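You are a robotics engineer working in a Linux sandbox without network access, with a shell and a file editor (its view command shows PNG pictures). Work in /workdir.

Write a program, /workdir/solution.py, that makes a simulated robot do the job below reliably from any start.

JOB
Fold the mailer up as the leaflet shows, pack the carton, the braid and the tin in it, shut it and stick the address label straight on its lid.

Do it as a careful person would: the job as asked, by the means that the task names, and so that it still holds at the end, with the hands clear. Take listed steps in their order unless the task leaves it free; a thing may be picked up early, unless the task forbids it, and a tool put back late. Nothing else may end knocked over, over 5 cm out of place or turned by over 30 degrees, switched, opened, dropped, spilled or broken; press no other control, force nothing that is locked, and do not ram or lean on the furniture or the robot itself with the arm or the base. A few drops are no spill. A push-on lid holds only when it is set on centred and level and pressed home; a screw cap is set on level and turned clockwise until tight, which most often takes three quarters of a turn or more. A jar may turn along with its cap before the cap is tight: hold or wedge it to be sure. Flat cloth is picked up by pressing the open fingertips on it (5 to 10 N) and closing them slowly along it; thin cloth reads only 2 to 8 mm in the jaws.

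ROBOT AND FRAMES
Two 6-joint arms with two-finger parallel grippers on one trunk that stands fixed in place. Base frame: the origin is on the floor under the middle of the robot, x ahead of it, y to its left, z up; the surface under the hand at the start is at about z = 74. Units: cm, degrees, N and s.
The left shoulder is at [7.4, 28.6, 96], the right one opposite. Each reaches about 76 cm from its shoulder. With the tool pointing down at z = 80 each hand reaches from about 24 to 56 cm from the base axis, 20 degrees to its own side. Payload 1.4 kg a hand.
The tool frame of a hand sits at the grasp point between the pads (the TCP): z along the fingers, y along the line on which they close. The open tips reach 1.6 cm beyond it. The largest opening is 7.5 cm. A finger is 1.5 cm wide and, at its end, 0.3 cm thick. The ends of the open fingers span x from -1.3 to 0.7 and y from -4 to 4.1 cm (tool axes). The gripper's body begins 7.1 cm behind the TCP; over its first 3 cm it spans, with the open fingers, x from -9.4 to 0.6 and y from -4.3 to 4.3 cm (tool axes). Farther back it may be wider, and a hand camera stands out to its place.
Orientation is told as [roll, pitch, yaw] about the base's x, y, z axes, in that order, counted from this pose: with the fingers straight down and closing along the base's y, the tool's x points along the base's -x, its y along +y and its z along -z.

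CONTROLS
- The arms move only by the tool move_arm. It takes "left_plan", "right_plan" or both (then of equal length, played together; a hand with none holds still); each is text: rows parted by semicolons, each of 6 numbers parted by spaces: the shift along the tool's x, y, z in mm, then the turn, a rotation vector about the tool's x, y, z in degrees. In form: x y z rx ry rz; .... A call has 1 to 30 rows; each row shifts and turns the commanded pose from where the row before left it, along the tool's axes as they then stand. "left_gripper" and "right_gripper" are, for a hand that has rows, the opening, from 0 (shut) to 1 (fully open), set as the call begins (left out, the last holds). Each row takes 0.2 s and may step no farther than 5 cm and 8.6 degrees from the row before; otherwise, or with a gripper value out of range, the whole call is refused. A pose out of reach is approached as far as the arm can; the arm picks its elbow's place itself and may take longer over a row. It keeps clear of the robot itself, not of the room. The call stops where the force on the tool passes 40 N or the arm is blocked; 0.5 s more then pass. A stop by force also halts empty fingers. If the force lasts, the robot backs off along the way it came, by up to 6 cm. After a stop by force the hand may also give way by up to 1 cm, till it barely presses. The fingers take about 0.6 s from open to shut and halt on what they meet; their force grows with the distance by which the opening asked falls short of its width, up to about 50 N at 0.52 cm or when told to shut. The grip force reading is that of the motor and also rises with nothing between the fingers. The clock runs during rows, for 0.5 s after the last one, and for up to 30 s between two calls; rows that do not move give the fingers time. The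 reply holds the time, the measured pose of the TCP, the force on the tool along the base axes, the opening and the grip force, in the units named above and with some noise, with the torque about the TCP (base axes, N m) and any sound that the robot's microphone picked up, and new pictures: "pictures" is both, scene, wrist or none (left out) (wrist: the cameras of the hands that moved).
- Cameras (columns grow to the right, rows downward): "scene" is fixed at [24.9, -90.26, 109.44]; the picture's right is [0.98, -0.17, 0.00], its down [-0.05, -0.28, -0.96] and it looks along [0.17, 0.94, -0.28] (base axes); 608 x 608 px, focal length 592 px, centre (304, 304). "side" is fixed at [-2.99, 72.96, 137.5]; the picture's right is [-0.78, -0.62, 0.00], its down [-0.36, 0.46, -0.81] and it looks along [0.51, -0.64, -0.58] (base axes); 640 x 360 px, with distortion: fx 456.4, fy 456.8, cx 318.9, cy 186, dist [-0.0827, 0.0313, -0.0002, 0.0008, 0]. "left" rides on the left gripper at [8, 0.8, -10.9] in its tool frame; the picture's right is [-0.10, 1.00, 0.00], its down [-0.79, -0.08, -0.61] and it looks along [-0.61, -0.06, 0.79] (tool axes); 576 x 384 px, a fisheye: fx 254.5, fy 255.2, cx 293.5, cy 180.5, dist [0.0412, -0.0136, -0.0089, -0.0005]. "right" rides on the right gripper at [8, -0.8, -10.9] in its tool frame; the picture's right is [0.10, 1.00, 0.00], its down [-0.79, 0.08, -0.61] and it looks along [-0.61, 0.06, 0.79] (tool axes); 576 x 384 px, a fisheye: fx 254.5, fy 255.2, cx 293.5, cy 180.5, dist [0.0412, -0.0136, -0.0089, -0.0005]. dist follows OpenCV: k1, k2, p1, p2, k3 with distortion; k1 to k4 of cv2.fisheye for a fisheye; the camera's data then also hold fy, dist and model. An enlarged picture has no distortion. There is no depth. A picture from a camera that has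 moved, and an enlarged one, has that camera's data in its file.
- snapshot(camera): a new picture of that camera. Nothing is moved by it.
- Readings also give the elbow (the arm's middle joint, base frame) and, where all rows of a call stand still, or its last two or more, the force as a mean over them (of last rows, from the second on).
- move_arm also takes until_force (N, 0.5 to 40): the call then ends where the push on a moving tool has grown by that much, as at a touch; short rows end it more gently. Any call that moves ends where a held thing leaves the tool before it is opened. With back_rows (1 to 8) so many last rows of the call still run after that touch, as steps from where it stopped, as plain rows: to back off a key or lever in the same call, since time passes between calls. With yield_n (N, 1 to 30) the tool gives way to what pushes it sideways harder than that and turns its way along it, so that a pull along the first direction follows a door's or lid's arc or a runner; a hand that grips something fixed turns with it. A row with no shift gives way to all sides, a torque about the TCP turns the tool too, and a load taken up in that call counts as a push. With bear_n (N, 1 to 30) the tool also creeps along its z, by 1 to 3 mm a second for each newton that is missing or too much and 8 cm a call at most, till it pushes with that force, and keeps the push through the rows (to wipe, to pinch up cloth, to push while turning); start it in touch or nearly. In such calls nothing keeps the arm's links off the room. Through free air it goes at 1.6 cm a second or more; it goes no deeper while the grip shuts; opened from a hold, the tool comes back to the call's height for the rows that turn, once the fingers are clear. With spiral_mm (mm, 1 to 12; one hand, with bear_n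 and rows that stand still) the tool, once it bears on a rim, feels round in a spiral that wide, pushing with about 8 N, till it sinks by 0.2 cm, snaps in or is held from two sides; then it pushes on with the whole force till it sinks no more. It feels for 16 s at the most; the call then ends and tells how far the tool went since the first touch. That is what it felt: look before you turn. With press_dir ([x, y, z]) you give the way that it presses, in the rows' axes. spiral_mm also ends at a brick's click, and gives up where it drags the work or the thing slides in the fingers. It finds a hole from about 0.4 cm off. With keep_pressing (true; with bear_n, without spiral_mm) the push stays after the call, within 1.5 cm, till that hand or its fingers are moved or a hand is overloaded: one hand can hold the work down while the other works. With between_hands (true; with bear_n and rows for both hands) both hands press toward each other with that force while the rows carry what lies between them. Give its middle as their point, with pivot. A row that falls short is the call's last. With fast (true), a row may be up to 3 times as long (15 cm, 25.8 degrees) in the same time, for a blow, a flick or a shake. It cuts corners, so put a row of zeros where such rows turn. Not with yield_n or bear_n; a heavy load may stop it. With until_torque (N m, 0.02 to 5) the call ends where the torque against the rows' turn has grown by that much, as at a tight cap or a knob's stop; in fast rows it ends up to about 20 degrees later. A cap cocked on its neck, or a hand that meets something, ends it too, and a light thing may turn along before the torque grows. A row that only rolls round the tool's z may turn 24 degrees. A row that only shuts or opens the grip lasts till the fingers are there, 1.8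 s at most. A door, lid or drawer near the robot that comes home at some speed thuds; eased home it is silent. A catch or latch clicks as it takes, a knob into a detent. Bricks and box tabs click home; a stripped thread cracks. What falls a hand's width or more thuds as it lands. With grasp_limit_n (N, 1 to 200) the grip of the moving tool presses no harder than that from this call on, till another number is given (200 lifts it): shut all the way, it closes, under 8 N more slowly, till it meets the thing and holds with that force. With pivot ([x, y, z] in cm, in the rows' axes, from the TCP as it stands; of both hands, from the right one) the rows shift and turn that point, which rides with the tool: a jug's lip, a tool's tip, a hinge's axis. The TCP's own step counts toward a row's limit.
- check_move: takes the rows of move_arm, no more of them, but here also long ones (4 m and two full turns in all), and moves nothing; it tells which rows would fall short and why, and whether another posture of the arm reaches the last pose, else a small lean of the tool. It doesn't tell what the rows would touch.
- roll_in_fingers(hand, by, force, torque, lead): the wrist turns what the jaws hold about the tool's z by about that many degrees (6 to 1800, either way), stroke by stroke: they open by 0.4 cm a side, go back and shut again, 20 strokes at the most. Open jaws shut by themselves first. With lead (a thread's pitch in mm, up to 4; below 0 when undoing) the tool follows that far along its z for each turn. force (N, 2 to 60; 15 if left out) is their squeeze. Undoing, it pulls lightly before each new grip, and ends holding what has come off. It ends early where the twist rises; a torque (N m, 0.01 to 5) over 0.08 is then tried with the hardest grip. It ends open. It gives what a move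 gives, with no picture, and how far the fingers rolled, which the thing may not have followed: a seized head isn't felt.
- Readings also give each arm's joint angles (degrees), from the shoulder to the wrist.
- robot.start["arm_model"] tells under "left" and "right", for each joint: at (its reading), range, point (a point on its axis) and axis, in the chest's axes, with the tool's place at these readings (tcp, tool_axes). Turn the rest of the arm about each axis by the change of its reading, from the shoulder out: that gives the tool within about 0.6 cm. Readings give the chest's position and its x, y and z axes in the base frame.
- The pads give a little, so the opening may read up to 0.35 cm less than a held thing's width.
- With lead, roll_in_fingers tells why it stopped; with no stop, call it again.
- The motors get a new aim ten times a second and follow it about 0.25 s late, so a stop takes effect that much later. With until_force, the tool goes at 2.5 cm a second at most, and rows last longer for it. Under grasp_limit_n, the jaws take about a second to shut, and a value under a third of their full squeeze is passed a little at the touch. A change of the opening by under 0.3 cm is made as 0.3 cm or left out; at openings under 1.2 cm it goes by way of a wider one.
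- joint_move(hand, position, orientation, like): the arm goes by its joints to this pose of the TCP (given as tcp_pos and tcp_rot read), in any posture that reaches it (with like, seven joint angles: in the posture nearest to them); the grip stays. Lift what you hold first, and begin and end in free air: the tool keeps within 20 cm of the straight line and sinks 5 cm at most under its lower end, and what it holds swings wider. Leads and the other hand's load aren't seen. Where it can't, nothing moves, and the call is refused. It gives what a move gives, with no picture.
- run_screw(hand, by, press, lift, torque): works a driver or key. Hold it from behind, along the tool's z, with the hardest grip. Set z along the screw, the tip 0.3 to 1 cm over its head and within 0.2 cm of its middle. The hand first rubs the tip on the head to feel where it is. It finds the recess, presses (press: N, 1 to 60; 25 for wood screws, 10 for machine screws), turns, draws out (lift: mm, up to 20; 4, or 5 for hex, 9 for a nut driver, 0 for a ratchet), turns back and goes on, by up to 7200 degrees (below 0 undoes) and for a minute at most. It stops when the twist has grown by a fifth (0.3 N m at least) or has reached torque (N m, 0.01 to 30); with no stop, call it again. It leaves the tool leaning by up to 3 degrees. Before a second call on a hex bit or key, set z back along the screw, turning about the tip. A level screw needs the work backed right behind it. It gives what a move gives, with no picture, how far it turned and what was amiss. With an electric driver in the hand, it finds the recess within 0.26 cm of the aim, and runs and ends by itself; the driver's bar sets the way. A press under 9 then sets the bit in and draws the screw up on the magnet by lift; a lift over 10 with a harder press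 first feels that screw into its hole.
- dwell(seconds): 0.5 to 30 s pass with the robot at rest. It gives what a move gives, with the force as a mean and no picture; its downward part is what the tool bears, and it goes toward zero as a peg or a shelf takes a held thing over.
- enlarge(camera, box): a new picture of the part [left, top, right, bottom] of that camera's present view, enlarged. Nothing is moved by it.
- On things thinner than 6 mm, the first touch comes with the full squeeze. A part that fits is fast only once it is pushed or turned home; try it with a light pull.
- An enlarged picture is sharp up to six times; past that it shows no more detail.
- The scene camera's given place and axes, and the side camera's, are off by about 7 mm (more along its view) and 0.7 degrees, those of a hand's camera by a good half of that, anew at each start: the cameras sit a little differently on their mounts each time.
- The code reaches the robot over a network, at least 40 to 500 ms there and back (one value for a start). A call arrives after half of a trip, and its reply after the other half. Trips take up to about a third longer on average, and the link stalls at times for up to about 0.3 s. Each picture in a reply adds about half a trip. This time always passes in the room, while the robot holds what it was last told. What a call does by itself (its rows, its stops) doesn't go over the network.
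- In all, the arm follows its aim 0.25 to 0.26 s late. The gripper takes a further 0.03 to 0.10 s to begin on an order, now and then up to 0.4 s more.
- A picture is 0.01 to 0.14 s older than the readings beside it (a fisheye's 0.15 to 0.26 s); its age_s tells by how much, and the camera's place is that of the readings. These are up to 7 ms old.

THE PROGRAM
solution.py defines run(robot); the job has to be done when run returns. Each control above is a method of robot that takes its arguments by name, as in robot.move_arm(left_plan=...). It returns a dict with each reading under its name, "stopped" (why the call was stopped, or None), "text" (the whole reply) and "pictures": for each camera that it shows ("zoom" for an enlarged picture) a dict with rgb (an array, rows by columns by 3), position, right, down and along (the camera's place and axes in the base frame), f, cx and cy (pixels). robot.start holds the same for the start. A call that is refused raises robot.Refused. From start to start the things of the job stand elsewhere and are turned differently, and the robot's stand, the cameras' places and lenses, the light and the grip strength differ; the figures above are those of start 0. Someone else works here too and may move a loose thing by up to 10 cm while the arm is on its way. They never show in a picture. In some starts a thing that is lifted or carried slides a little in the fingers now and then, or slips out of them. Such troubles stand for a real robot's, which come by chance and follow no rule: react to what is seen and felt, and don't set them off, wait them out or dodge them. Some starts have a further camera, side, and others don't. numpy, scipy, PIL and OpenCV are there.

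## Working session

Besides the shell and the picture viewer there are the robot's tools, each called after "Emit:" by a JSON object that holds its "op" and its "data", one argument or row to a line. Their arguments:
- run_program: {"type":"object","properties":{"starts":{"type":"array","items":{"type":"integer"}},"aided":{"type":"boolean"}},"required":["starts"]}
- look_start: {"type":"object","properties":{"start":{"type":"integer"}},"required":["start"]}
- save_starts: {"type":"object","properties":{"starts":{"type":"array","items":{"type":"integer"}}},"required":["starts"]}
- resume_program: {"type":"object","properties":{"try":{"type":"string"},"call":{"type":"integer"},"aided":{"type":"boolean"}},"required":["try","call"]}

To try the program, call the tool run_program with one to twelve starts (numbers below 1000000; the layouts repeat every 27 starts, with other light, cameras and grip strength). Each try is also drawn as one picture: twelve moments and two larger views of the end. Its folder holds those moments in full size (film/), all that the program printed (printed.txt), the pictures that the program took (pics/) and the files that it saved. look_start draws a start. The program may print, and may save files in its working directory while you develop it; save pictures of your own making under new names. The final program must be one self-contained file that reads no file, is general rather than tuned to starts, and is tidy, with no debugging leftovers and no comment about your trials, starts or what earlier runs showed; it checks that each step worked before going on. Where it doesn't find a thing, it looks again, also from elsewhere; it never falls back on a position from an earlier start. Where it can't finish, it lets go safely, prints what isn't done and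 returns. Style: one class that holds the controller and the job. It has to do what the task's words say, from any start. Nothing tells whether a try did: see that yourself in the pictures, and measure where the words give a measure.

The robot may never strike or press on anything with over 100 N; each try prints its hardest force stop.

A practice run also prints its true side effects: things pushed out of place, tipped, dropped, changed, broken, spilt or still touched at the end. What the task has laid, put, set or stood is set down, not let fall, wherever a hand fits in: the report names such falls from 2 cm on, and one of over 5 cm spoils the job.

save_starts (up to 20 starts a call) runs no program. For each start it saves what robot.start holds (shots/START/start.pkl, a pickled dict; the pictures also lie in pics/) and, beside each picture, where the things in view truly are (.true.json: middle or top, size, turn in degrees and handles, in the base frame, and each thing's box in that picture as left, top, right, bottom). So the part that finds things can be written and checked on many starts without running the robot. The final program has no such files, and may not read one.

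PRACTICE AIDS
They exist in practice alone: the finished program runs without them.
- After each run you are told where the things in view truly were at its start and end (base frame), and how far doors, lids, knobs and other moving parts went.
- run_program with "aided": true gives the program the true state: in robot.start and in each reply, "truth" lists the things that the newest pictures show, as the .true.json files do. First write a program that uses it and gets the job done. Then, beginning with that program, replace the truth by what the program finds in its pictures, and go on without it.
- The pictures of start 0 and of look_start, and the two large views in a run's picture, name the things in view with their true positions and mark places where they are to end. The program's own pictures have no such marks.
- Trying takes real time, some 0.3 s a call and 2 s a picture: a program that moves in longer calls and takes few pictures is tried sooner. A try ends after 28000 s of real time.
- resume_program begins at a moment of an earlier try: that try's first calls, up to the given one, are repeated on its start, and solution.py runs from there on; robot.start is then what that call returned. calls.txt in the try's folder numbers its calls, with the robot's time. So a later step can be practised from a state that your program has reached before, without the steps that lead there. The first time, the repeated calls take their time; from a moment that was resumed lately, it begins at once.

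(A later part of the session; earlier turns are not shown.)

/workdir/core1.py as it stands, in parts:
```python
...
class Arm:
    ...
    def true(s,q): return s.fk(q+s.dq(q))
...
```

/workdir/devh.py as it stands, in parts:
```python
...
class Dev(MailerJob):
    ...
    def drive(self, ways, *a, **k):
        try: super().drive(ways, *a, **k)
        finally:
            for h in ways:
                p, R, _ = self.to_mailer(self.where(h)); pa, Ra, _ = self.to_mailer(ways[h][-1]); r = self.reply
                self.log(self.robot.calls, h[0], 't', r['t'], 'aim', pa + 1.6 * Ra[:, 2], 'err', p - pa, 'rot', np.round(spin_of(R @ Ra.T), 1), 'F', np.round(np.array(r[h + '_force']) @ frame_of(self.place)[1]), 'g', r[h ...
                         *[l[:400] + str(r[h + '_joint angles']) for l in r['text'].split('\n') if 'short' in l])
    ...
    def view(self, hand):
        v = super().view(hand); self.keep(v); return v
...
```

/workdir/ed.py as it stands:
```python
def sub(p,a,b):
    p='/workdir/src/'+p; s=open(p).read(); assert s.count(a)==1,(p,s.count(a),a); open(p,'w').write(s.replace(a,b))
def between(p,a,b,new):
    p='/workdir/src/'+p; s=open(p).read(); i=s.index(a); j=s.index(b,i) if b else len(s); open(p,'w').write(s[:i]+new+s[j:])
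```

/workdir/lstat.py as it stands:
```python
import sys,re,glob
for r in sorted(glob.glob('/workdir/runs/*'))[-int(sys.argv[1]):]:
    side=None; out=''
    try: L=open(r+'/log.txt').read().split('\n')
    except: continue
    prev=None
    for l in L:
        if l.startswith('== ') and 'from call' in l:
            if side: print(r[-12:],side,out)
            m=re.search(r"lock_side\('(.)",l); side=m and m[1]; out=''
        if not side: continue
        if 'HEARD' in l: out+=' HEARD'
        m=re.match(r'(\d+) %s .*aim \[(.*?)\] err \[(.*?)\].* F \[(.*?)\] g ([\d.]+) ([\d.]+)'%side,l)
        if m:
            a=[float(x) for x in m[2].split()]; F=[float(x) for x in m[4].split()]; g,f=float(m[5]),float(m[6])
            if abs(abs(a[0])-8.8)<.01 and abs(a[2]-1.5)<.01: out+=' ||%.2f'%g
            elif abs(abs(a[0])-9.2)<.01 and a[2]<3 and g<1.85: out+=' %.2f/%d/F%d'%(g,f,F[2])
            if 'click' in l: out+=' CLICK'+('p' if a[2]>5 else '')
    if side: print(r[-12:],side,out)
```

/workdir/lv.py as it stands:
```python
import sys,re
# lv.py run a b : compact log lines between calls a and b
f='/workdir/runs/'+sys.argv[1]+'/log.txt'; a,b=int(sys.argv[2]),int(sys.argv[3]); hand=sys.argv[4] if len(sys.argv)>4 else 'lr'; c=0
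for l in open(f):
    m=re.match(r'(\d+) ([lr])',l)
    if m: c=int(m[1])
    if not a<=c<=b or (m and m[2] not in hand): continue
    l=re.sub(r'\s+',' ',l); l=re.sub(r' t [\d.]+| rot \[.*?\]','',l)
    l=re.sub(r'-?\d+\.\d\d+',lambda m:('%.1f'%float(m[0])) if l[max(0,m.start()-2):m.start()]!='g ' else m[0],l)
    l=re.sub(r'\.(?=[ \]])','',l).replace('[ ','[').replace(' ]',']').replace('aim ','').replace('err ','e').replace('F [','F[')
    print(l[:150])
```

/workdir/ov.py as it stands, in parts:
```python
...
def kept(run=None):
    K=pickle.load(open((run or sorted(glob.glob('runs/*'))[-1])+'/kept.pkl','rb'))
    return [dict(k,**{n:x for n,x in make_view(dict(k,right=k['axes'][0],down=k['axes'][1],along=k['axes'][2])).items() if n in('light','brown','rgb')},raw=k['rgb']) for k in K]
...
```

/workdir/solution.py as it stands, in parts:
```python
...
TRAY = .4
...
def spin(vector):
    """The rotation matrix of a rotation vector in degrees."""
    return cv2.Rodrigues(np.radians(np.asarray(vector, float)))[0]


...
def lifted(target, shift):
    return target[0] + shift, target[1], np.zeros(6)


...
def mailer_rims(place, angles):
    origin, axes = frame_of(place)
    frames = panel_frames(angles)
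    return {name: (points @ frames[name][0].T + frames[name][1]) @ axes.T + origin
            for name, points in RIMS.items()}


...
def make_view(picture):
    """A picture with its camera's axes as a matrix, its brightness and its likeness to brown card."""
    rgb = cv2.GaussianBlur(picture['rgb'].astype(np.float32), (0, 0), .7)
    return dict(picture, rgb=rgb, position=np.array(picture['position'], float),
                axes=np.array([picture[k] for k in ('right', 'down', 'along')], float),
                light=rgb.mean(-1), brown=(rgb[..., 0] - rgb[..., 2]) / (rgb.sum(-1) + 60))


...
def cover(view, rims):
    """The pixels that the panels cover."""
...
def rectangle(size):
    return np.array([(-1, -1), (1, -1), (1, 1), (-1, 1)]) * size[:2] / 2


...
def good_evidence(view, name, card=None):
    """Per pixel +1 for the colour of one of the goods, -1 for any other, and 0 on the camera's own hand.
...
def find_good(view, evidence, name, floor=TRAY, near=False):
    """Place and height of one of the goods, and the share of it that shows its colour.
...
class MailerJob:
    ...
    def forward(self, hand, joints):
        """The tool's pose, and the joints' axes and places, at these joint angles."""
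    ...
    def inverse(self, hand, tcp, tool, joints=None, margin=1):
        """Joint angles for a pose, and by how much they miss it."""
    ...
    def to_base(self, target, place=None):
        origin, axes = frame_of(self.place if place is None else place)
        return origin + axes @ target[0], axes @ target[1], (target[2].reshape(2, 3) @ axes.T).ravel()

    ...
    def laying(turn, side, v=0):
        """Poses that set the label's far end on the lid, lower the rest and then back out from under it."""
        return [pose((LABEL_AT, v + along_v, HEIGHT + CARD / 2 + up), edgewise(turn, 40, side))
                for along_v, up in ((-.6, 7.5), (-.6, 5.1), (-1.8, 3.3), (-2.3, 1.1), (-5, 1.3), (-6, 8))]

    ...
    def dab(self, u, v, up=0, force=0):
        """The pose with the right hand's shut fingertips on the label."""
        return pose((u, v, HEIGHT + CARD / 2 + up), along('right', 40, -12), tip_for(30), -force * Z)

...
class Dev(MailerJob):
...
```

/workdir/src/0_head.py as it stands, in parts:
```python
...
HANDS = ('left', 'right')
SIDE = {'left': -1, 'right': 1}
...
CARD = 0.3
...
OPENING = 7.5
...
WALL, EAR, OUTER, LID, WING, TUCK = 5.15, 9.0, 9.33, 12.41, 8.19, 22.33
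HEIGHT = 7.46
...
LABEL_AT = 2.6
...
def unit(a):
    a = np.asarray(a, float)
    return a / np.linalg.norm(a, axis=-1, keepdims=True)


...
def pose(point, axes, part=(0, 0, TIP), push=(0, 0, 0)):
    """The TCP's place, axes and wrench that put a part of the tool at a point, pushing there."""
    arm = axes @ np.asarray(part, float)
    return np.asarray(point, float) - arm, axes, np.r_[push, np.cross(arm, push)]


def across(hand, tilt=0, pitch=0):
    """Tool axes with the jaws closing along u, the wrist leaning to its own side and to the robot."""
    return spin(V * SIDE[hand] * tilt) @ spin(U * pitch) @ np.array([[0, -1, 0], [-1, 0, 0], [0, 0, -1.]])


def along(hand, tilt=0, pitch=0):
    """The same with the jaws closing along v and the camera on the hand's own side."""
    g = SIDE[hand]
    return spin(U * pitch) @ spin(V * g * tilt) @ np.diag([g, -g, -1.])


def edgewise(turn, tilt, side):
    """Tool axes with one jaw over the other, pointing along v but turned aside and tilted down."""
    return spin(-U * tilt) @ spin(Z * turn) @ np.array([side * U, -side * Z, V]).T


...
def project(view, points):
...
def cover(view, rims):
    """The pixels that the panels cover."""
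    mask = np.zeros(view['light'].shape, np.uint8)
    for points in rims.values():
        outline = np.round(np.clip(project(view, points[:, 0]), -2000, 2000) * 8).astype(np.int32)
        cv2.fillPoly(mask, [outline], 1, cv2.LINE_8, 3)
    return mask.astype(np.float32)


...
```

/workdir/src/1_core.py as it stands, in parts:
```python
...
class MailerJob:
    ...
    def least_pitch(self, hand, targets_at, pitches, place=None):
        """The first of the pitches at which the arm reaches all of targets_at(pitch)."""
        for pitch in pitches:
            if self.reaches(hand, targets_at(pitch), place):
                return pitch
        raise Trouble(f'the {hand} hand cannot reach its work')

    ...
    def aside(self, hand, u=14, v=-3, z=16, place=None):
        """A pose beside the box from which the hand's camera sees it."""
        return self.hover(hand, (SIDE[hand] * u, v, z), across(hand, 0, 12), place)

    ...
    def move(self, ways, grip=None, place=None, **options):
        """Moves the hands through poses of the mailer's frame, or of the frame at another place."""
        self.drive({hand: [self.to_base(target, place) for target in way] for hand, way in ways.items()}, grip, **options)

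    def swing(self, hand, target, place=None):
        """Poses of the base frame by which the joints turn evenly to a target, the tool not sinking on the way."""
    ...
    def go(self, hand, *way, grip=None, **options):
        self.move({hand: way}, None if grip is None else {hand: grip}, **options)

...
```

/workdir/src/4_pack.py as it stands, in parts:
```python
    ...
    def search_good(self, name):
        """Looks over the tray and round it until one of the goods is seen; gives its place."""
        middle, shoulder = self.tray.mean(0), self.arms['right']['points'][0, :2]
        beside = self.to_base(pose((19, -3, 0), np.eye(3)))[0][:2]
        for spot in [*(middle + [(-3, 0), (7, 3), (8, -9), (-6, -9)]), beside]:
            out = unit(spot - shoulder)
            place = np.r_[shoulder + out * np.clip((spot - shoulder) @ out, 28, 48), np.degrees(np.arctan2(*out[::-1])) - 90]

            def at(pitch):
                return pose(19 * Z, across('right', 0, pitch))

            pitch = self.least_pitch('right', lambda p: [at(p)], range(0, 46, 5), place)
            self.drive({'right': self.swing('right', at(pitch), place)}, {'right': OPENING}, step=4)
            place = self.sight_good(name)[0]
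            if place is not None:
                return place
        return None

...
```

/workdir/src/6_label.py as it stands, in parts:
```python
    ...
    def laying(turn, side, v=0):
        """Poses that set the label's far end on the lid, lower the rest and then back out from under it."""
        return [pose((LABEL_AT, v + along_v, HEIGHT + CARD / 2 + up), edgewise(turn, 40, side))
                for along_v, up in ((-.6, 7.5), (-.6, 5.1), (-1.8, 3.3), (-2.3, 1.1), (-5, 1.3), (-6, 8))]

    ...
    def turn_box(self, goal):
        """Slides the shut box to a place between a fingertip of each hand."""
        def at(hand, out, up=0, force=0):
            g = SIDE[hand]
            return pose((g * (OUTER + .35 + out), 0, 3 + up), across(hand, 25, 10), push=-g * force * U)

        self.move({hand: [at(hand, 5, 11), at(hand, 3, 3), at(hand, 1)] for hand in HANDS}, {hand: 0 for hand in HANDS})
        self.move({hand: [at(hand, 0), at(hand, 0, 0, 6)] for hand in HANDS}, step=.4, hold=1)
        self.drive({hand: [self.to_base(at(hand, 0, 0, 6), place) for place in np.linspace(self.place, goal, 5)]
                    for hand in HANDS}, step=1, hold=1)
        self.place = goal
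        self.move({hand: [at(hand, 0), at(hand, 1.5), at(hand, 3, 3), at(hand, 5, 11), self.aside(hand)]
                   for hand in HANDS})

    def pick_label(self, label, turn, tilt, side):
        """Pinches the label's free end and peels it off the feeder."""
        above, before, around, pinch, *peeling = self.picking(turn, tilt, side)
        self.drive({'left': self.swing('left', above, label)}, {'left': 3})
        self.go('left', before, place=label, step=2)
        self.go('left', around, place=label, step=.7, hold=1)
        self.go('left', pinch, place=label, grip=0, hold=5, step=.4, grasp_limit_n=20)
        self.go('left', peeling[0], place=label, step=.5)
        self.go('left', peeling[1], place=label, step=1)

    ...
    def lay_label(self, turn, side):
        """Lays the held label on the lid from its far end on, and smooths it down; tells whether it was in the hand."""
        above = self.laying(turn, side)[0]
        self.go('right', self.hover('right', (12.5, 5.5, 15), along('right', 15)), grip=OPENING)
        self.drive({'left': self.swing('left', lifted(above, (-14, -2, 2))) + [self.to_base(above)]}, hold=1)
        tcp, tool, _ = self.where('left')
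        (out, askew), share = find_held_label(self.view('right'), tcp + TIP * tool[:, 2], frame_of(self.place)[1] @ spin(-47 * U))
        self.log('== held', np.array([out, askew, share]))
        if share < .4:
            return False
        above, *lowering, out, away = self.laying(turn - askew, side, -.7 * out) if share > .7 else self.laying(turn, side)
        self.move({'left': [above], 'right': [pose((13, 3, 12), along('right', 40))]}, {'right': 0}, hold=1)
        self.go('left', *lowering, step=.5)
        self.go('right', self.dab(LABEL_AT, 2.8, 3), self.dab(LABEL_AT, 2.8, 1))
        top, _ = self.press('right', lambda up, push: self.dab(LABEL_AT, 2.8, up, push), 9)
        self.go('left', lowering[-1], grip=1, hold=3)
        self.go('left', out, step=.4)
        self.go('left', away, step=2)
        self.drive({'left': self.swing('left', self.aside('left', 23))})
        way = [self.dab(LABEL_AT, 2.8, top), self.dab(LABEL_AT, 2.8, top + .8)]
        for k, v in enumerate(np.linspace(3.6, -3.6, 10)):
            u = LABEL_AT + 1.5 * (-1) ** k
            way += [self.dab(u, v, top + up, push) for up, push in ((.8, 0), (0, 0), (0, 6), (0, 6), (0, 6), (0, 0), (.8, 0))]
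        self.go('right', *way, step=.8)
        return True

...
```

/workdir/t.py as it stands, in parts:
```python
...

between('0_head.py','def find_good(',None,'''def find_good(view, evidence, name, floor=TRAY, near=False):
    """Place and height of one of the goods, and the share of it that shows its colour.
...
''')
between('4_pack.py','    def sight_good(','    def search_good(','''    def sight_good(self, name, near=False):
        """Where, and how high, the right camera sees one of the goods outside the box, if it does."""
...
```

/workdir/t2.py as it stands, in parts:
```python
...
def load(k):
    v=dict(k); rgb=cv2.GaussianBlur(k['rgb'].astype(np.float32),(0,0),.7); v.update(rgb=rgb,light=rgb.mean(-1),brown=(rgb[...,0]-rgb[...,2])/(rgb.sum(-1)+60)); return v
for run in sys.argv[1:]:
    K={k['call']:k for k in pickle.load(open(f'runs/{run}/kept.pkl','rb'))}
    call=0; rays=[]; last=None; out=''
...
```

```bash
cd /workdir && python3 sm.py 8; python3 lstat.py 8; grep -h "== things" runs/087*/log.txt
```

```text
# 087_start130 look_around@0:edge 28,things [ 53.53 -45.5 ] [49.21 32.26] square_up@11:(39 -4 -90 0) back_ear_r@38:89/0 back_ear_l@54:86/0 stand_front@70 front_ear_l@95:99/0 front_ear_r@108:103/0 raise_back@121 roll_r@143 lock_r@153:click change_hands@181:(38 -6 -80 0.12) roll_l@190 lock_l@200:click set_box_aside@223 pack@231:c9,c9,c9,IN(-2.8 0.7 -0 0.9),b8,b9(0.0),b8,IN(3.2 1.0 -0 0.8),t9,t9,t8,IN(-3.2 1.1 0.9) wings@292 fold_tuck@311:tuck110/0,tuck110/0 shut_lid@319:lid87/0 stick_label@335:L10,L8,plan(-0.5 0 45 -1),held(-0.1 0.4 1.00),STOP362l,ERR Blocked('a move was cut short: out of reach') stick_label:1727 lay_label:1706 go:773 move:760 drive:1804 drive:734 END 363 real 1086
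# 087_start141 look_around@0:edge 23,things [ 49.45 -29.09] [52.17 43.94] square_up@11:(39 3.5 -90 0) back_ear_r@31:84/0 back_ear_l@47:87/0 stand_front@63 front_ear_l@88:95/0 front_ear_r@101:93/0 raise_back@114 roll_r@136 lock_r@146:click change_hands@170:(38.5 -0.5 -85 0.03),AGREE0.80 roll_l@179 lock_l@189:click set_box_aside@214 pack@222:c0,c0,c0,c0,c8,c8,c6,IN(-2.8 0.5 2 0.9),b9,b9(-0.1),b8,IN(3.4 0.9 1 0.7),t9,t9,t6,IN(-2.7 1.1 0.9) wings@291 fold_tuck@310:tuck110/0,tuck110/0 shut_lid@318:lid87/0 stick_label@335:L10,L8,plan(-0.5 0 45 -1),held(0.2 0.2 1.00),STOP362l,ERR Blocked('a move was cut short: out of reach') stick_label:1727 lay_label:1706 go:773 move:760 drive:1804 drive:734 END 363 real 1051
# 087_start169 look_around@0:edge 18,things [ 34.65 -30.73] [43.53 41.12] square_up@11:(39 1.5 -90 0) back_ear_r@31:88/0 back_ear_l@47:84/0 stand_front@63 front_ear_l@88:102/0 front_ear_r@101:94/0 raise_back@114 roll_r@136 lock_r@146:click change_hands@170:(38.5 -7 -90 0) roll_l@179 lock_l@189:click set_box_aside@213 pack@221:c8,c9,c8,IN(-2.6 0.9 -0 0.9),b8,b9,b9,IN(3.3 0.2 2 0.8),t0,t0,t0,t2,t0,IN(-7.6 4.6 0.0),t0,t0,t0,t1,t0,IN(-7.6 6.0 0.0),t0,t0,t0,t1,t0,IN(-7.7 4.4 0.0),t0,t0,t0,t1,t0,IN(-7.6 6.0 0.0),t0,t0,t0,t1,t0,IN(-8.3 4.5 0.0),ERR Trouble('the tin could not be packed') pack:1499 pack_good:1494 END 332 real 816
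# 087_start198 look_around@0:edge 21,things [ 40.78 -42.39] [52.   32.03] square_up@11:(39 -2.5 -90 0.03) back_ear_r@38:86/0 back_ear_l@54:86/0 stand_front@70 front_ear_l@95:92/0 front_ear_r@108:99/0 raise_back@121 roll_r@143 lock_r@153:click change_hands@179:(38.5 -1 -82.5 0) roll_l@188 lock_l@198:click set_box_aside@253 pack@261:c8,c9,c0,c8,c9,c0,c8,c9,c0,c8,c9,c0,c8,c9,c0,ERR Trouble('the carton could not be packed') pack:1497 pack_good:1494 END 292 real 839
# 087_start227 look_around@0:edge 28,things [ 47.23 -42.43] [56.17 34.02] square_up@11:(39 0 -90 0) back_ear_r@52:88/0 back_ear_l@68:88/0 stand_front@85 front_ear_l@111:95/0 front_ear_r@124:100/0 raise_back@137 roll_r@159 lock_r@169:click change_hands@192:(38.5 0 -87.5 0) roll_l@201 lock_l@211:click set_box_aside@233 pack@241:c6,c8,c8,IN(-3.2 0.8 -1 0.9),b8,b9,b9(0.1),IN(3.2 0.3 1 0.8),t9,t9,t8,IN(-3.1 0.7 0.9) wings@302 fold_tuck@321:tuck110/0,tuck110/0 shut_lid@329:lid87/0 stick_label@345:L10,L10,plan(-0.5 0 45 -1),held(0.1 -0.1 0.98),STOP372l,ERR Blocked('a move was cut short: out of reach') stick_label:1727 lay_label:1706 go:773 move:760 drive:1804 drive:734 END 373 real 1083
# 087_start255 look_around@0:edge 18,things [ 35.44 -41.84] [43.   37.53] square_up@11:(39 0 -90 0) back_ear_r@31:93/0 back_ear_l@47:90/0 stand_front@63 front_ear_l@88:96/0 front_ear_r@101:107/0 raise_back@114 roll_r@136 lock_r@146:click change_hands@173:(38.5 -12 -90 0),AGREE0.81 roll_l@182 lock_l@192:click set_box_aside@216 pack@224:c6,c9,c8,IN(-2.9 0.7 1 0.9),b8,b9,b9,IN(3.3 0.1 4 0.8),t9,t9,t8,IN(-2.9 0.8 0.9) wings@285 fold_tuck@304:tuck110/0,tuck110/0 shut_lid@312:lid87/0 stick_label@328:L10,L8,plan(-0.5 0 45 -1),held(0.2 0.4 0.98),stuck(-88.8 1.00) END 365 real 1177
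# 087_start283 look_around@0:edge 22,things [ 46.8  -37.77] [44.86 39.08] square_up@11:(39 0 -90 0) back_ear_r@45:82/0,AGREE0.85,82/0,AGREE0.85 back_ear_l@61:80/0 stand_front@77 front_ear_l@102:90/0 front_ear_r@115:98/0 raise_back@128 roll_r@150 lock_r@160:click change_hands@184:(38.5 -11 -90 0) roll_l@193 lock_l@203:click,STOP225l set_box_aside@229 pack@237:c1,c0,c0,c7,c9,c9,IN(-2.8 0.4 1 0.9),b8,b9(-0.2),b8(-0.3),IN(3.2 0.3 3 0.8),t9,t9,t8(-0.1),IN(-2.8 0.4 0.9) wings@304 fold_tuck@323:tuck13/0,tuck13/0,tuck110/0,tuck110/0 shut_lid@338:lid87/0 stick_label@354:L9,L9,plan(1.5 0 45 1),ERR Trouble("a pose is out of the left hand's reach") stick_label:1723 turn_box:1672 move:760 drive:1804 drive:722 plan:747 command_for:696 END 364 real 1072
# 087_start95 look_around@0:edge 29,things [ 46.91 -34.65] [62.24 41.74] square_up@11:(39 1 -90 0),V163/0.71,V193/0.74 back_ear_r@45:89/0 back_ear_l@61:95/0 stand_front@77 front_ear_l@102:99/0 front_ear_r@115:103/0 raise_back@128 roll_r@150 lock_r@160:click change_hands@184:(38.5 0 -90 0) roll_l@193 lock_l@203:click set_box_aside@230 pack@238:c9,c6,c5,IN(-3.0 -0.0 -4 0.9),b9,b9,b9,IN(3.3 0.0 5 0.8),t9,t8,t5(-0.1),IN(-3.1 -0.1 0.9) wings@299 fold_tuck@318:tuck110/0,tuck110/0 shut_lid@326:lid87/0 stick_label@342:L10,L10,plan(-0.5 0 45 -1),held(0.4 -1.6 0.98),STOP369l,ERR Blocked('a move was cut short: out of reach') stick_label:1727 lay_label:1706 go:773 move:760 drive:1804 drive:734 END 370 real 1276
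087_start130 r  ||0.87 1.02/20/F18 0.90/22/F14 CLICK
087_start130 l  ||0.87 0.90/25/F18 CLICK
087_start141 r  ||0.87 0.91/14/F14 CLICK
087_start141 l  ||0.87 0.99/18/F18 0.87/24/F19 CLICK
087_start169 r  ||0.88 0.97/21/F15 CLICK
087_start169 l  ||0.86 0.89/21/F16 CLICK
087_start198 r  ||0.87 0.90/13/F11 0.87/22/F12 0.87/34/F13 CLICK
087_start198 l  ||0.84 1.74/16/F20 1.71/20/F19 1.27/25/F21 0.87/41/F19 ||0.87 0.87/34/F15 CLICK
087_start227 r  ||0.86 0.88/37/F15 CLICK
087_start227 l  ||0.86 0.88/33/F12 CLICK
087_start255 r  ||0.86 0.98/19/F16 0.90/24/F15 0.86/33/F13 CLICK
087_start255 l  ||0.86 0.91/21/F19 CLICK
087_start283 r  ||0.86 0.97/18/F19 0.88/23/F13 CLICK
087_start283 l  ||0.86 0.88/31/F16 CLICK
/087_start95 r  ||0.85 0.92/22/F18 CLICK
/087_start95 l  ||0.85 1.12/15/F17 0.88/32/F13 0.88/31/F13 CLICK
== things [ 53.53 -45.5 ] [49.21 32.26]
== things [ 49.45 -29.09] [52.17 43.94]
== things [ 34.65 -30.73] [43.53 41.12]
== things [ 40.78 -42.39] [52.   32.03]
== things [ 47.23 -42.43] [56.17 34.02]
== things [ 35.44 -41.84] [43.   37.53]
== things [ 46.8  -37.77] [44.86 39.08]
== things [ 46.91 -34.65] [62.24 41.74]
```

```bash
cd /workdir
grep -h "short" runs/087_start130/log.txt runs/087_start95/log.txt runs/087_start227/log.txt| sed -E 's/ +/ /g' | cut -c1-420; grep -E "^36[01] l|^35[7-9] l" runs/087_start255/log.txt | sed -E 's/ +/ /g' | cut -c1-200; cat > kv.py <<'E'
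import sys,pickle,cv2,numpy as np
# kv.py run call call ... : kept views -> v/m.png
K={v['call']:v for v in pickle.load(open('runs/'+sys.argv[1]+'/kept.pkl','rb'))}
if len(sys.argv)==2: print(list(K)); sys.exit()
ims=[]
for c in sys.argv[2:]:
    i=cv2.resize((255*(K[int(c)]['rgb'][...,::-1]/255.)**.8).astype(np.uint8),(384,256),interpolation=cv2.INTER_AREA); cv2.putText(i,c,(3,14),0,.45,(0,255,255)); ims.append(i)
while len(ims)%3: ims.append(ims[0]*0)
cv2.imwrite('v/m.png',np.vstack([np.hstack(ims[k:k+3]) for k in range(0,len(ims),3)]))
E
python3 kv.py 087_start169; python3 kv.py 087_start198; grep "== good" runs/087_start198/log.txt | head -3
```

```text
362 l t 698.7 aim [ 2.6 -5.94 15.61] err [-0.12 0.61 -4.64] rot [-0.5 0.1 -0.1] F [ 1. 1. -2.] g 1.02 0.1 left hand out of reach, approached as far as the arm can: row 2 (row 2: the arm would meet the other arm; short by 0.9 cm and 0.0 degrees)[71.2, 60.7, 0.0, 53.5, 48.3, 137.8, -17.2]
ERR Blocked('a move was cut short: out of reach') stick_label:1727 lay_label:1706 go:773 move:760 drive:1804 drive:734
369 l t 810.1 aim [ 2.6 -6.27 15.61] err [ 0.13 0.24 -2.1 ] rot [-0.2 0.1 -0.3] F [ 1. 0. -1.] g 1.02 0.0 left hand out of reach, approached as far as the arm can: row 4 (row 4: the arm would meet the other arm; short by 1.9 cm and 0.0 degrees)[64.0, 38.2, 0.0, 89.8, 36.9, 137.6, -20.6]
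ERR Blocked('a move was cut short: out of reach') stick_label:1727 lay_label:1706 go:773 move:760 drive:1804 drive:734
372 l t 685.9 aim [ 2.6 -6.1 15.61] err [-0.01 0.1 -1.59] rot [-0.5 0.2 -0.3] F [-1. 0. -2.] g 0.91 0.1 left hand out of reach, approached as far as the arm can: row 4 (row 4: the arm would meet the other arm; short by 1.5 cm and 0.0 degrees)[69.7, 44.7, 0.0, 76.7, 41.0, 136.3, -26.9]
ERR Blocked('a move was cut short: out of reach') stick_label:1727 lay_label:1706 go:773 move:760 drive:1804 drive:734
[45, 46, 61, 62, 84, 85, 99, 100, 112, 113, 135, 145, 176, 178, 188, 219, 220, 223, 225, 227, 232, 233, 240, 243, 245, 247, 252, 253, 260, 263, 265, 267, 269, 271, 274, 277, 279, 281, 283, 285, 288, 291, 293, 295, 297, 299, 302, 305, 307, 309, 311, 313, 316, 319, 321, 323, 325, 327, 330]
[52, 53, 68, 69, 91, 92, 106, 107, 119, 120, 142, 152, 185, 187, 197, 259, 260, 263, 265, 267, 269, 271, 273, 275, 277, 279, 281, 283, 285, 287, 289, 291]
== good carton [  47.7   -43.   -176.25] 0.4 0.84
== good carton [  47.7   -42.81 -176.9 ] 0.4 0.92
== good carton [  57.79  -31.95 -130.  ] 0.55 0.0
```

```bash
cd /workdir && python3 kv.py 087_start169 263 265 267 269 271 263 && cp v/m.png v/a.png && python3 kv.py 087_start198 263 265 267 && python3 -c "
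import cv2,numpy as np; cv2.imwrite('v/m.png',np.vstack([cv2.imread('v/a.png'),cv2.imread('v/m.png')]))"; python3 lv.py 087_start198 262 267 r;  grep -E "^(35[5-9]|36[0-2]) [lr]" runs/087_start130/log.txt | sed -E 's/ +/ /g' | cut -c1-110; python3 lv.py 087_start283 354 364
```

```text
262 r [35.9 -0.0 19] e[-0.2 0.0 0.1] F[-2 -6 -1] g 7.5 0.1 
== good carton [47.7 -43 -176.2] 0.4 0.8 
264 r [35.7 9.9 8.1] e[-0.1 -0.1 0.2] F[0 -2 1] g 6.6 0.1 
== good carton [47.7 -42.8 -176.9] 0.4 0.9 
266 r [35.5 9.9 4.3] e[-0.1 -0.1 0.2] F[1 -1 2] g 6.6 0.1 
== good carton [57.8 -31.9 -130] 0.6 0.0 
355 r t 689.2 aim [2.06 2.89 8.35] err [-0.01 0.12 0.26] rot [ 0.5 -0.5 0.1] F [-1. -0. 2.] g 0.0 45.8 
356 r t 690.2 aim [2.06 2.89 8.05] err [0.09 0.13 0.26] rot [ 0.4 -0.6 0. ] F [-0. -0. 1.] g 0.0 45.9 
357 r t 691.2 aim [2.06 2.89 7.75] err [-0.01 0.09 0.29] rot [ 0.5 -0.5 0.1] F [-1. -1. 2.] g 0.0 46.2 
358 r t 692.4 aim [2.06 2.89 7.45] err [-0. 0.06 0.34] rot [ 0.5 -0.5 0.1] F [0. 1. 3.] g 0.0 46.6 
359 r t 693.5 aim [2.06 2.89 7.5 ] err [0. 0.04 0.18] rot [ 0.2 -0.1 -0.3] F [0. 1. 9.] g 0.0 45.8 
360 l t 695.2 aim [ 2.6 -2.24 8.71] err [-0.08 -0.19 -0.32] rot [-0.3 -0.3 -0.3] F [ 8. 1. -2.] g 1.02 0.0 
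361 l t 697.5 aim [ 2.6 -4.94 8.91] err [-0.02 -0.06 -0.31] rot [-0.4 0. -0.1] F [ 3. 0. -2.] g 1.02 0.0 
362 l t 698.7 aim [ 2.6 -5.94 15.61] err [-0.12 0.61 -4.64] rot [-0.5 0.1 -0.1] F [ 1. 1. -2.] g 1.02 0.1 left
355 l [-14 -3 16] e[0.1 -0.1 0.1] F[-3 -1 0] g 7.51 0.0 
355 r [14 -3 16] e[0.1 0.1 -0.2] F[0 -1 0] g 7.49 0.1 
356 l [-48.5 4.3 16.5] e[-0.1 0.1 -0.1] F[-0 5 0] g 7.51 0.0 
== label [39.5 38.2 -118.7] 0.9 
358 l [-49.4 3.5 12.5] e[-0.0 0.0 -0.2] F[-1 5 0] g 7.51 0.0 
== label [39.5 38.1 -118.7] 0.9 
== plan (np.float64(1.5), 0, 45, 1, array([46.5, -8 , -112])) 
360 l [-14 -3 16] e[-0.1 -0.2 0.1] F[-2 -1 -1] g 7.51 0.0 
361 l [-10.7 0 3] e[-0.1 -0.3 0.3] F[-4 -2 1] g 0.0 38.5 
361 r [10.7 -0 3] e[0.1 0.1 0.1] F[1 -1 3] g 0.0 36.5 
362 l [-9.7 -0 3] e[0.6 -0.0 0.5] F[-6 -0 1] g 0.0 38.7 
362 r [9.7 0 3] e[-0.5 -0.0 -0.0] F[7 2 0] g 0.0 36.3 
363 l [-8.8 10.1 3] e[0.5 -0.6 0.4] F[-9 -5 1] g 0.0 38.4 
363 r [7.6 -0.1 3] e[-0.1 0.1 -0.0] F[5 -6 -4] g 0.0 37.2 
363 l [-14 -3 16] e[4.4 2.8 -12.7] F[-6 -9 1] g 0.0 38.4 
363 r [14 -3 16] e[-3.9 3.1 -13.2] F[7 -2 -4] g 0.0 37.2 
ERR Trouble("a pose is out of the left hand's reach") stick_label:1723 turn_box:1672 move:760 drive:1804 drive:722 plan:747 command_for:696 
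== end at call 364 real 1072 
```

View /workdir/v/m.png

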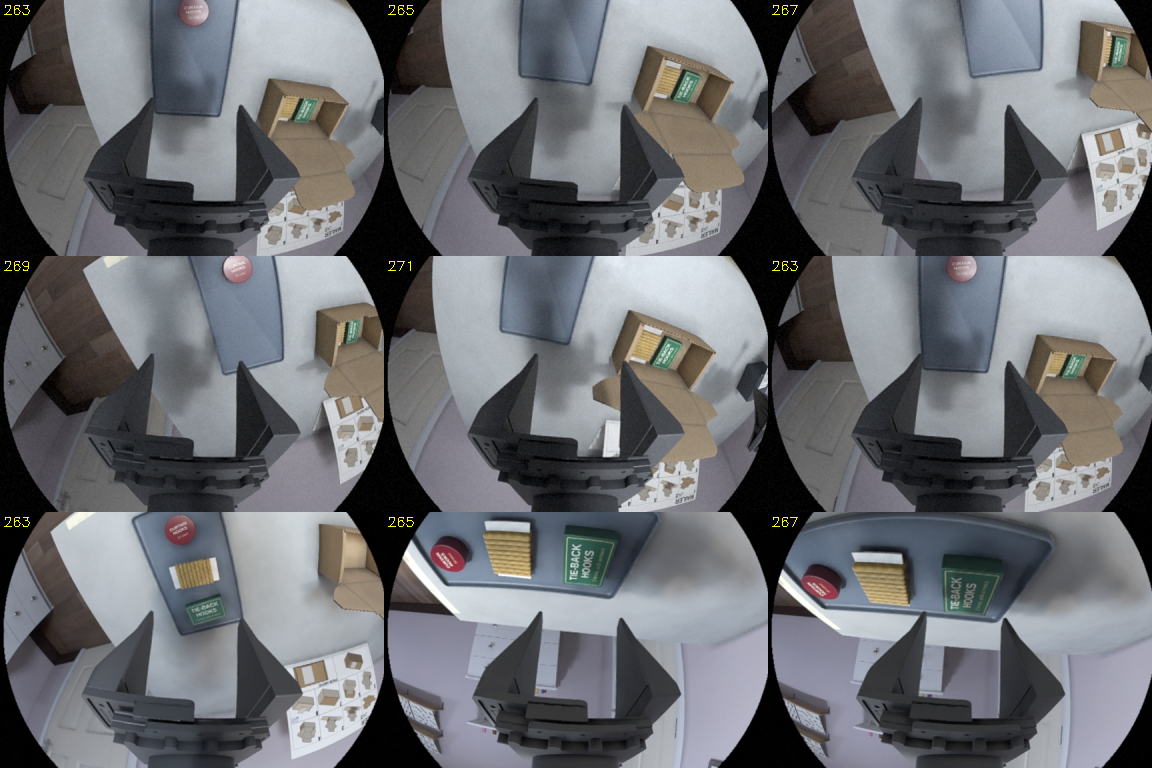

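```bash
cd /workdir && export OMP_NUM_THREADS=1 OPENBLAS_NUM_THREADS=1 && cat > t3.py <<'E'
from solution import *
K={v['call']:v for v in pickle.load(open('runs/087_start198/kept.pkl','rb'))}
v=K[267]; v=dict(make_view({**v,'right':v['axes'][0],'down':v['axes'][1],'along':v['axes'][2]}))
ev=good_evidence(v,'carton'); m=cv2.dilate(cover(v,mailer_rims(v['place'],v['angles'])),np.ones((15,15)))
print(m.mean(), (ev>0).sum(), ((ev>0)*(1-m)).sum(), find_good(v,ev,'carton',TRAY,True))
import json
img=np.zeros((0,0))
tiles=[]
for r in sorted(glob.glob('runs/08[47]_*')):
    n=int(r.split('start')[1])%27; d=pickle.load(open(glob.glob(r+'/ck_0_*')[0],'rb'))['state']; T={}
    for f in glob.glob(f'shots/{n}/*.true.json')+glob.glob(f'shots/{n}/pics/*.true.json'):
        J=json.load(open(f)); J=J if isinstance(J,list) else J.get('things',J)
        for t in J: T[t['name']]=t
    out=r[5:]
    for key,name in (('tray','order tray'),('feeder','label feeder')):
        if name not in T: out+=' ?'; continue
        t=T[name]; c=rectangle(np.array(t['size']))@spin(Z*t['yaw'])[:2,:2].T+t['centre'][:2]
        out+=f" {key} outside "+' '.join('%.0f'%-cv2.pointPolygonTest(np.float32(d[key]),tuple(p),True) for p in c)+' area %d/%d'%(cv2.contourArea(np.float32(d[key])),t['size'][0]*t['size'][1])
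    print(out)
E
python3 t3.py
```

```text
1.0 6601 0.0 (array([  47.62,  -42.56, -178.15]), np.float64(0.55), np.float64(0.8380478692879679))
084_start101 tray outside 8 14 37 35 area 137/405 ?
084_start130 ? ?
084_start158 tray outside -2 -0 1 2 area 494/405 feeder outside 3 2 -1 -3 area 307/141
084_start27 tray outside -1 0 3 3 area 412/405 ?
084_start37 ? ?
084_start68 tray outside 16 30 34 20 area 138/405 feeder outside 1 1 0 -7 area 336/141
087_start130 ? ?
087_start141 tray outside 1 1 -0 1 area 408/405 ?
087_start169 ? ?
087_start198 tray outside 1 2 1 -1 area 403/405 feeder outside 1 0 -0 -6 area 314/141
087_start227 tray outside 1 1 0 1 area 408/405 feeder outside 0 1 1 -6 area 323/141
087_start255 ? ?
087_start283 ? feeder outside -5 -0 3 3 area 294/141
087_start95 tray outside -0 0 2 1 area 408/405 feeder outside 1 1 1 -5 area 292/141
```

```bash
cd /workdir && export OMP_NUM_THREADS=1 OPENBLAS_NUM_THREADS=1 && cat > t3.py <<'E'
from solution import *
def segs(job,hand,t):
    tcp,tool,_=job.to_base(t); j,_=job.inverse(hand,tcp,tool); P=job.forward(hand,j)[3]
    S={'upper':(P[1],P[2]),'fore':(P[2],P[3]),'wrist':(P[3],P[4]),'hand':(P[4],tcp-7*tool[:,2]),'finger':(tcp-7*tool[:,2],tcp),
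       'fin':(tcp+tool@[-8.4,0,-8],tcp+tool@[0,0,-8]),'cam':(tcp+tool@[8,0,-11],tcp+tool@[0,0,-13])}
    return {k:np.linspace(a,b,20) for k,(a,b) in S.items()}
def near(job,tl,tr):
    A,B=segs(job,'left',tl),segs(job,'right',tr)
    return sorted((round(float(np.linalg.norm(a[:,None]-b,axis=-1).min()),1),i,k) for i,a in A.items() for k,b in B.items())[:4]
for r,zz in (('087_start130',-4.64),('087_start95',-2.1),('087_start141',None),('087_start227',-1.6),('084_start158',0),('087_start255',0),('084_start27',0)):
    d=pickle.load(open(glob.glob('runs/'+r+'/ck_17_*')[0],'rb'))['state']; job=Dev.__new__(Dev); job.__dict__.update(d)
    if zz is None: continue
    L=job.laying(0,-1); print(r,job.place)
    for name,t in (('low',L[3]),('stop',lifted(L[5],(0,-zz/7,zz)))): print('  ',name,near(job,t,job.dab(2.1,2.8)))
E
python3 t3.py
```

```text
087_start130 [ 42.03  -9.49 -81.84]
   low [(6.7, 'finger', 'finger'), (10.2, 'finger', 'hand'), (10.9, 'finger', 'fin'), (12.2, 'fore', 'upper')]
   stop [(9.4, 'wrist', 'upper'), (9.6, 'fore', 'upper'), (10.1, 'finger', 'finger'), (11.0, 'hand', 'upper')]
087_start95 [ 42.3    0.91 -80.51]
   low [(6.7, 'finger', 'finger'), (10.2, 'finger', 'hand'), (10.9, 'finger', 'fin'), (12.9, 'hand', 'finger')]
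   stop [(11.0, 'wrist', 'upper'), (11.1, 'finger', 'finger'), (11.1, 'hand', 'upper'), (11.4, 'wrist', 'fore')]
087_start227 [ 41.3   -5.34 -84.83]
   low [(6.7, 'finger', 'finger'), (10.2, 'finger', 'hand'), (10.9, 'finger', 'fin'), (12.9, 'hand', 'finger')]
   stop [(10.8, 'hand', 'upper'), (10.8, 'wrist', 'upper'), (11.4, 'finger', 'finger'), (12.1, 'finger', 'hand')]
084_start158 [ 40.94   3.15 -82.69]
   low [(6.7, 'finger', 'finger'), (10.2, 'finger', 'hand'), (10.9, 'finger', 'fin'), (12.9, 'hand', 'finger')]
   stop [(12.1, 'finger', 'finger'), (12.2, 'hand', 'fore'), (12.2, 'hand', 'upper'), (12.2, 'wrist', 'fore')]
087_start255 [ 40.18 -12.13 -87.78]
   low [(6.7, 'finger', 'finger'), (10.2, 'finger', 'hand'), (10.9, 'finger', 'fin'), (12.9, 'hand', 'finger')]
   stop [(7.4, 'wrist', 'upper'), (7.6, 'hand', 'upper'), (9.4, 'fore', 'upper'), (12.1, 'finger', 'finger')]
084_start27 [ 38.04  -4.19 -93.27]
   low [(6.7, 'finger', 'finger'), (10.2, 'finger', 'hand'), (10.9, 'finger', 'fin'), (12.9, 'hand', 'finger')]
   stop [(12.1, 'finger', 'finger'), (12.4, 'finger', 'fin'), (12.5, 'finger', 'hand'), (13.8, 'hand', 'upper')]
```

```bash
cd /workdir && python3 - <<'E'
from ed import *
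sub('0_head.py','''        outline = np.round(np.clip(project(view, points[:, 0]), -2000, 2000) * 8).astype(np.int32)
        cv2.fillPoly(mask, [outline], 1, cv2.LINE_8, 3)
''','''        if ((points[:, 0] - view['position']) @ view['axes'][2]).max() > 0:
            outline = np.round(np.clip(project(view, points[:, 0]), -2000, 2000) * 8).astype(np.int32)
            cv2.fillPoly(mask, [outline], 1, cv2.LINE_8, 3)
''')
between('4_pack.py',"        middle, shoulder = self.tray.mean(0)","            self.drive({'right': self.swing('right', at(pitch), place)}, {'right': OPENING}, step=4)",'''        middle, shoulder = (self.tray.min(0) + self.tray.max(0)) / 2, self.arms['right']['points'][0, :2]
        beside = self.to_base(pose((19, -3, 0), np.eye(3)))[0][:2]
        for spot in [*(middle + [(-5, 0), (-14, 2), (6, 3), (7, -9), (-8, -10)]), beside]:
            out, reach = unit(spot - shoulder), np.linalg.norm(spot - shoulder)
            place = np.r_[shoulder + out * np.clip(reach, 28, 48), np.degrees(np.arctan2(*out[::-1])) - 90]

            def at(pitch):
                return pose(19 * Z, across('right', 0, pitch))

            pitch = self.least_pitch('right', lambda p: [at(p)], np.arange(np.clip(2 * (reach - 28), -25, 0), 46, 5), place)
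''')
sub('6_label.py','''        return [pose((LABEL_AT, v + along_v, HEIGHT + CARD / 2 + up), edgewise(turn, 40, side))
                for along_v, up in ((-.6, 7.5), (-.6, 5.1), (-1.8, 3.3), (-2.3, 1.1), (-5, 1.3), (-6, 8))]''','''        return [pose(np.add((LABEL_AT, v, HEIGHT + CARD / 2), point), edgewise(turn, 40, side))
                for point in ((0, -.6, 7.5), (0, -.6, 5.1), (0, -1.8, 3.3), (0, -2.3, 1.1), (0, -5.2, 1.3), (-6, -5.5, 7))]''')
sub('6_label.py','''        self.move({'left': [above], 'right': [pose((13, 3, 12), along('right', 40))]}, {'right': 0}, hold=1)
''','''        beside = pose((13, 3, 12), along('right', 40))
        self.move({'left': [above], 'right': [beside]}, {'right': 0}, hold=1)
''')
sub('6_label.py','''        self.go('left', away, step=2)
        self.drive({'left': self.swing('left', self.aside('left', 23))})
        way = [self.dab(LABEL_AT, 2.8, top), self.dab(LABEL_AT, 2.8, top + .8)]
''','''        self.go('right', self.dab(LABEL_AT, 2.8, top), self.dab(LABEL_AT, 2.8, top + 2), beside)
        self.go('left', away, step=2)
        self.drive({'left': self.swing('left', self.aside('left', 23))})
        self.go('right', self.dab(LABEL_AT, 2.8, top + 3))
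        way = []
''')
between('6_label.py','''        def at(hand, out, up=0, force=0):''','''    def pick_label''','''        def at(hand, out, up=0, force=0):
            return leaning(hand, pitches[hand], out, up, force)

        def leaning(hand, pitch, out=0, up=0, force=0):
            g = SIDE[hand]
            return pose((g * (OUTER + .35 + out), 0, 3 + up), across(hand, 25, pitch), push=-g * force * U)

        pitches = {hand: max(self.least_pitch(hand, lambda p: [leaning(hand, p), leaning(hand, p, 4, 8)], range(10, 51, 5), place)
                             for place in (self.place, goal)) for hand in HANDS}
        self.move({hand: [at(hand, 4, 8), at(hand, 3, 3), at(hand, 1)] for hand in HANDS}, {hand: 0 for hand in HANDS})
        self.move({hand: [at(hand, 0), at(hand, 0, 0, 6)] for hand in HANDS}, step=.4, hold=1)
        self.drive({hand: [self.to_base(at(hand, 0, 0, 6), place) for place in np.linspace(self.place, goal, 5)]
                    for hand in HANDS}, step=1, hold=1)
        self.place = goal
        self.move({hand: [at(hand, 0), at(hand, 1.5), at(hand, 3, 3), at(hand, 4, 8), self.aside(hand)]
                   for hand in HANDS})

''')
E
cat mk.sh; ./b.sh "$(cat stages1.txt)"
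```

```text
#!/bin/bash
# mock of the stages after folding
cd /workdir; export OMP_NUM_THREADS=1 OPENBLAS_NUM_THREADS=1; ./b.sh "$(cat stages1.txt)"; Q=$(sed -e 's/look_around; //; s/; /; -/g; s/^/-/' stages0.txt)
python3 mock.py "$Q; ${2:-set_box_aside; pack; crease_wings; shut_lid; stick_label}" "$1" | sed -e 's/  */ /g; s/\[ /[/g; s/ \]/]/g; s/\. / /g; s/\.\]/]/g'
```

Emit:
{"op": "resume_program", "data": {
  "try": "087_start283",
  "call": 354
}}

```text
start 283: the program ran to its end; ended at 768 s after 47 calls; force stops 0; side effects: none; picture: runs/088_start283/film.png
truly, at the start (base frame, cm): mailer middle [42.8, 3.0, 74.1], turned -132.0 degrees; carton middle [35.4, -37.0, 75.2], turned -101.0 degrees; mailer inside top [43.1, 2.8, 74.3], turned -132.0 degrees; braid middle [43.3, -39.0, 75.2], turned -108.0 degrees; tin middle [51.4, -41.1, 75.2], turned -96.0 degrees; address label middle [41.6, 35.9, 81.5], turned -123.0 degrees; mailer front wall middle [36.3, 8.9, 74.1], turned to 0.0 degrees (shut 90.0, open 0.0); mailer right front ear middle [28.8, 0.5, 74.1], turned to -0.0 degrees (shut 90.0, open 0.0); mailer left front ear middle [44.0, 17.2, 74.1], turned to -0.0 degrees (shut 90.0, open 0.0); mailer right outer wall middle [34.1, -6.6, 74.1], turned to -0.0 degrees (shut 90.0, open 0.0); mailer right wall top middle [31.4, -9.5, 74.1], turned to 0.0 degrees (shut 90.0, open 0.0); mailer left outer wall middle [51.6, 12.7, 74.1], turned to -0.0 degrees (shut 90.0, open 0.0); mailer back wall middle [49.4, -2.9, 74.1], turned to -0.0 degrees (shut 90.0, open 0.0); mailer right inner wall middle [28.8, -12.4, 74.1], turned to 0.0 degrees (shut 90.0, open 0.0); mailer right back ear middle [41.7, -11.1, 74.1], turned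 to 0.0 degrees (shut 90.0, open 0.0); mailer left wall top middle [54.2, 15.6, 74.1], turned to 0.0 degrees (shut 90.0, open 0.0)
truly, at the end (base frame, cm): mailer middle [45.2, -10.7, 74.1], turned -111.0 degrees; carton middle [46.6, -8.7, 75.1], turned -21.0 degrees; mailer inside top [45.6, -10.8, 74.3], turned -111.0 degrees; braid middle [44.2, -14.2, 75.1], turned 159.0 degrees; tin middle [46.4, -9.0, 76.7], turned -104.0 degrees; address label middle [44.8, -13.0, 81.4], turned -111.0 degrees; mailer right wall top middle [42.0, -19.1, 81.5], turned to 86.7 degrees (shut 90.0, open 0.0); mailer right front ear middle [39.3, -18.0, 77.7], turned to 90.0 degrees (shut 90.0, open 0.0); mailer right outer wall middle [41.9, -19.4, 77.8], turned to 89.7 degrees (shut 90.0, open 0.0); mailer right lid wing middle [42.7, -17.8, 78.6], turned to 102.9 degrees (shut 90.0, open 0.0); mailer right inner wall middle [42.1, -18.7, 77.9], turned to 92.7 degrees (shut 90.0, open 0.0); mailer right back ear middle [44.6, -20.1, 77.6], turned to 89.7 degrees (shut 90.0, open 0.0); mailer left wall top middle [48.4, -2.2, 81.5], turned to 89.9 degrees (shut 90.0, open 0.0); mailer lid middle [45.2, -10.7, 81.2], turned to 91.5 degrees (shut 90.0, open 0.0); mailer left outer wall middle [48.5, -1.9, 77.8], turned to 89.6 degrees (shut 90.0, open 0.0); mailer left front ear middle [45.7, -1.2, 77.7], turned to 90.0 degrees (shut 90.0, open 0.0)
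truly, parts that move: mailer front wall turns from 90 (shut) to 0 (open) degrees: 0 at the start, 0 to 148.2 on the way, 89.3 at the end; mailer right front ear turns from 90 (shut) to 0 (open) degrees: -0 at the start, -32.4 to 172 on the way, 90 at the end; mailer left front ear turns from 90 (shut) to 0 (open) degrees: -0 at the start, -32.4 to 172 on the way, 90 at the end; mailer right outer wall turns from 90 (shut) to 0 (open) degrees: -0 at the start, -0 to 90.4 on the way, 89.7 at the end; mailer right wall top turns from 90 (shut) to 0 (open) degrees: 0 at the start, 0 to 98 on the way, 86.7 at the end; mailer left outer wall turns from 90 (shut) to 0 (open) degrees: -0 at the start, -0 to 90.4 on the way, 89.6 at the end; mailer back wall turns from 90 (shut) to 0 (open) degrees: -0 at the start, -0 to 91.1 on the way, 91 at the end; mailer right inner wall turns from 90 (shut) to 0 (open) degrees: 0 at the start, 0 to 110.1 on the way, 92.7 at the end
```

```bash
cd /workdir && python3 sm.py 1; python3 lv.py 087_start283 222 227 l;  python3 lv.py 087_start283 324 338 | cut -c1-90
```

```text
# 088_start283 stick_label@354:L10,L10,plan(1.5 0 45 1),L10,L9,held(-0.7 -0.1 0.98),stuck(-105.4 0.56) END 401 real 201
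222 l [-8.8 -0 7.6] e[-0.0 -0.0 0.3] F[0 0 1] g 0.0 0.1 
223 l [-8.8 -0 7.3] e[-0.0 -0.1 0.4] F[0 -0 1] g 0.0 0.0 
224 l [-8.8 -0 7.0] e[-0.1 -0.0 0.6] F[0 1 5] g 0.0 0.1 
225 l [-8.8 -0 7.1] e[-0.1 -0.1 0.1] F[1 -3 20] g 0.0 0.0 left hand out of reach, approached as far as the arm can: row 5 (row 5: the arm would meet t
227 l [-9.0 -0.1 7.2] e[-0 0.0 -0] F[1 -2 21] g 0.0 0.1 
324 l [-5.5 0.9 11.9] e[-0.0 -0.2 -0.2] F[1 1 5] g 0.56 50.0 
324 r [13.4 -4.9 21.6] e[0.0 0.1 -0.1] F[1 3 1] g 0.0 38.3 
325 r [-3.6 -4.5 18.9] e[0.1 -0.1 -0.0] F[-2 4 1] g 0.0 38.0 
326 r [-3.6 -2.8 10.3] e[-1.9 2.5 3.0] F[6 -14 24] g 0.0 38.8 
326 l [-5.5 0.9 11.9] e[-0.8 0.7 -0.7] F[-0 10 1] g 0.59 50.0 
327 r [-3.6 -3.2 8.0] e[-2.5 1.8 2.9] F[3 -13 24] g 0.0 38.9 
327 l [-5.5 -0.1 10.6] e[-1.4 1.1 -0.8] F[-2 14 -1] g 0.61 49.8 
328 r [5 -6 16] e[0.1 0.3 0.1] F[1 -4 -2] g 0.0 38.2 
328 l [-5.5 -0.1 10.6] e[-0.2 -0 -0.3] F[-2 -1 6] g 0.56 50.1 
== loc 0 [41.0 -9.5 -88.7] {'tuck': 13} 
== agree 0.9 
== loc 0 [41.0 -9.5 -88.7] {'tuck': 13} 
== agree 0.9 
331 l [-5.0 0.7 11.9] e[-0.1 -0.1 -0.3] F[-1 1 0] g 0.56 50.4 
331 r [13.4 -4.9 21.6] e[0.3 0.1 -0.3] F[-1 -2 -1] g 0.0 38.3 
332 r [-3.6 -4.5 18.9] e[-0.0 -0.2 -0.2] F[-1 4 0] g 0.0 38.3 
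333 r [-3.6 -2.8 10.3] e[0.6 -0.6 -0.2] F[3 -11 2] g 0.0 38.3 
333 l [-5.0 0.7 11.9] e[-0.2 -0.3 -0.1] F[-1 6 3] g 0.58 49.9 
334 r [-3.6 -3.2 8.0] e[0.4 -0.1 0.2] F[-0 -7 2] g 0.0 38.9 
334 l [-5.1 -0.4 10.6] e[-0.2 -0.2 -0.2] F[1 6 4] g 0.56 50.0 
335 r [5 -6 16] e[0.2 0.3 0.1] F[0 -4 -2] g 0.0 38.5 
335 l [-5.1 -0.4 10.6] e[-0.3 -0.1 -0.2] F[-2 -0 5] g 0.56 50.3 
== loc 0 [41.9 -9.3 -79.7] {'tuck': 110} 
== agree 0.9 
== loc 0 [41.9 -9.3 -79.7] {'tuck': 110} 
== agree 0.9 
== shut_lid from call 338 real 1002 
```

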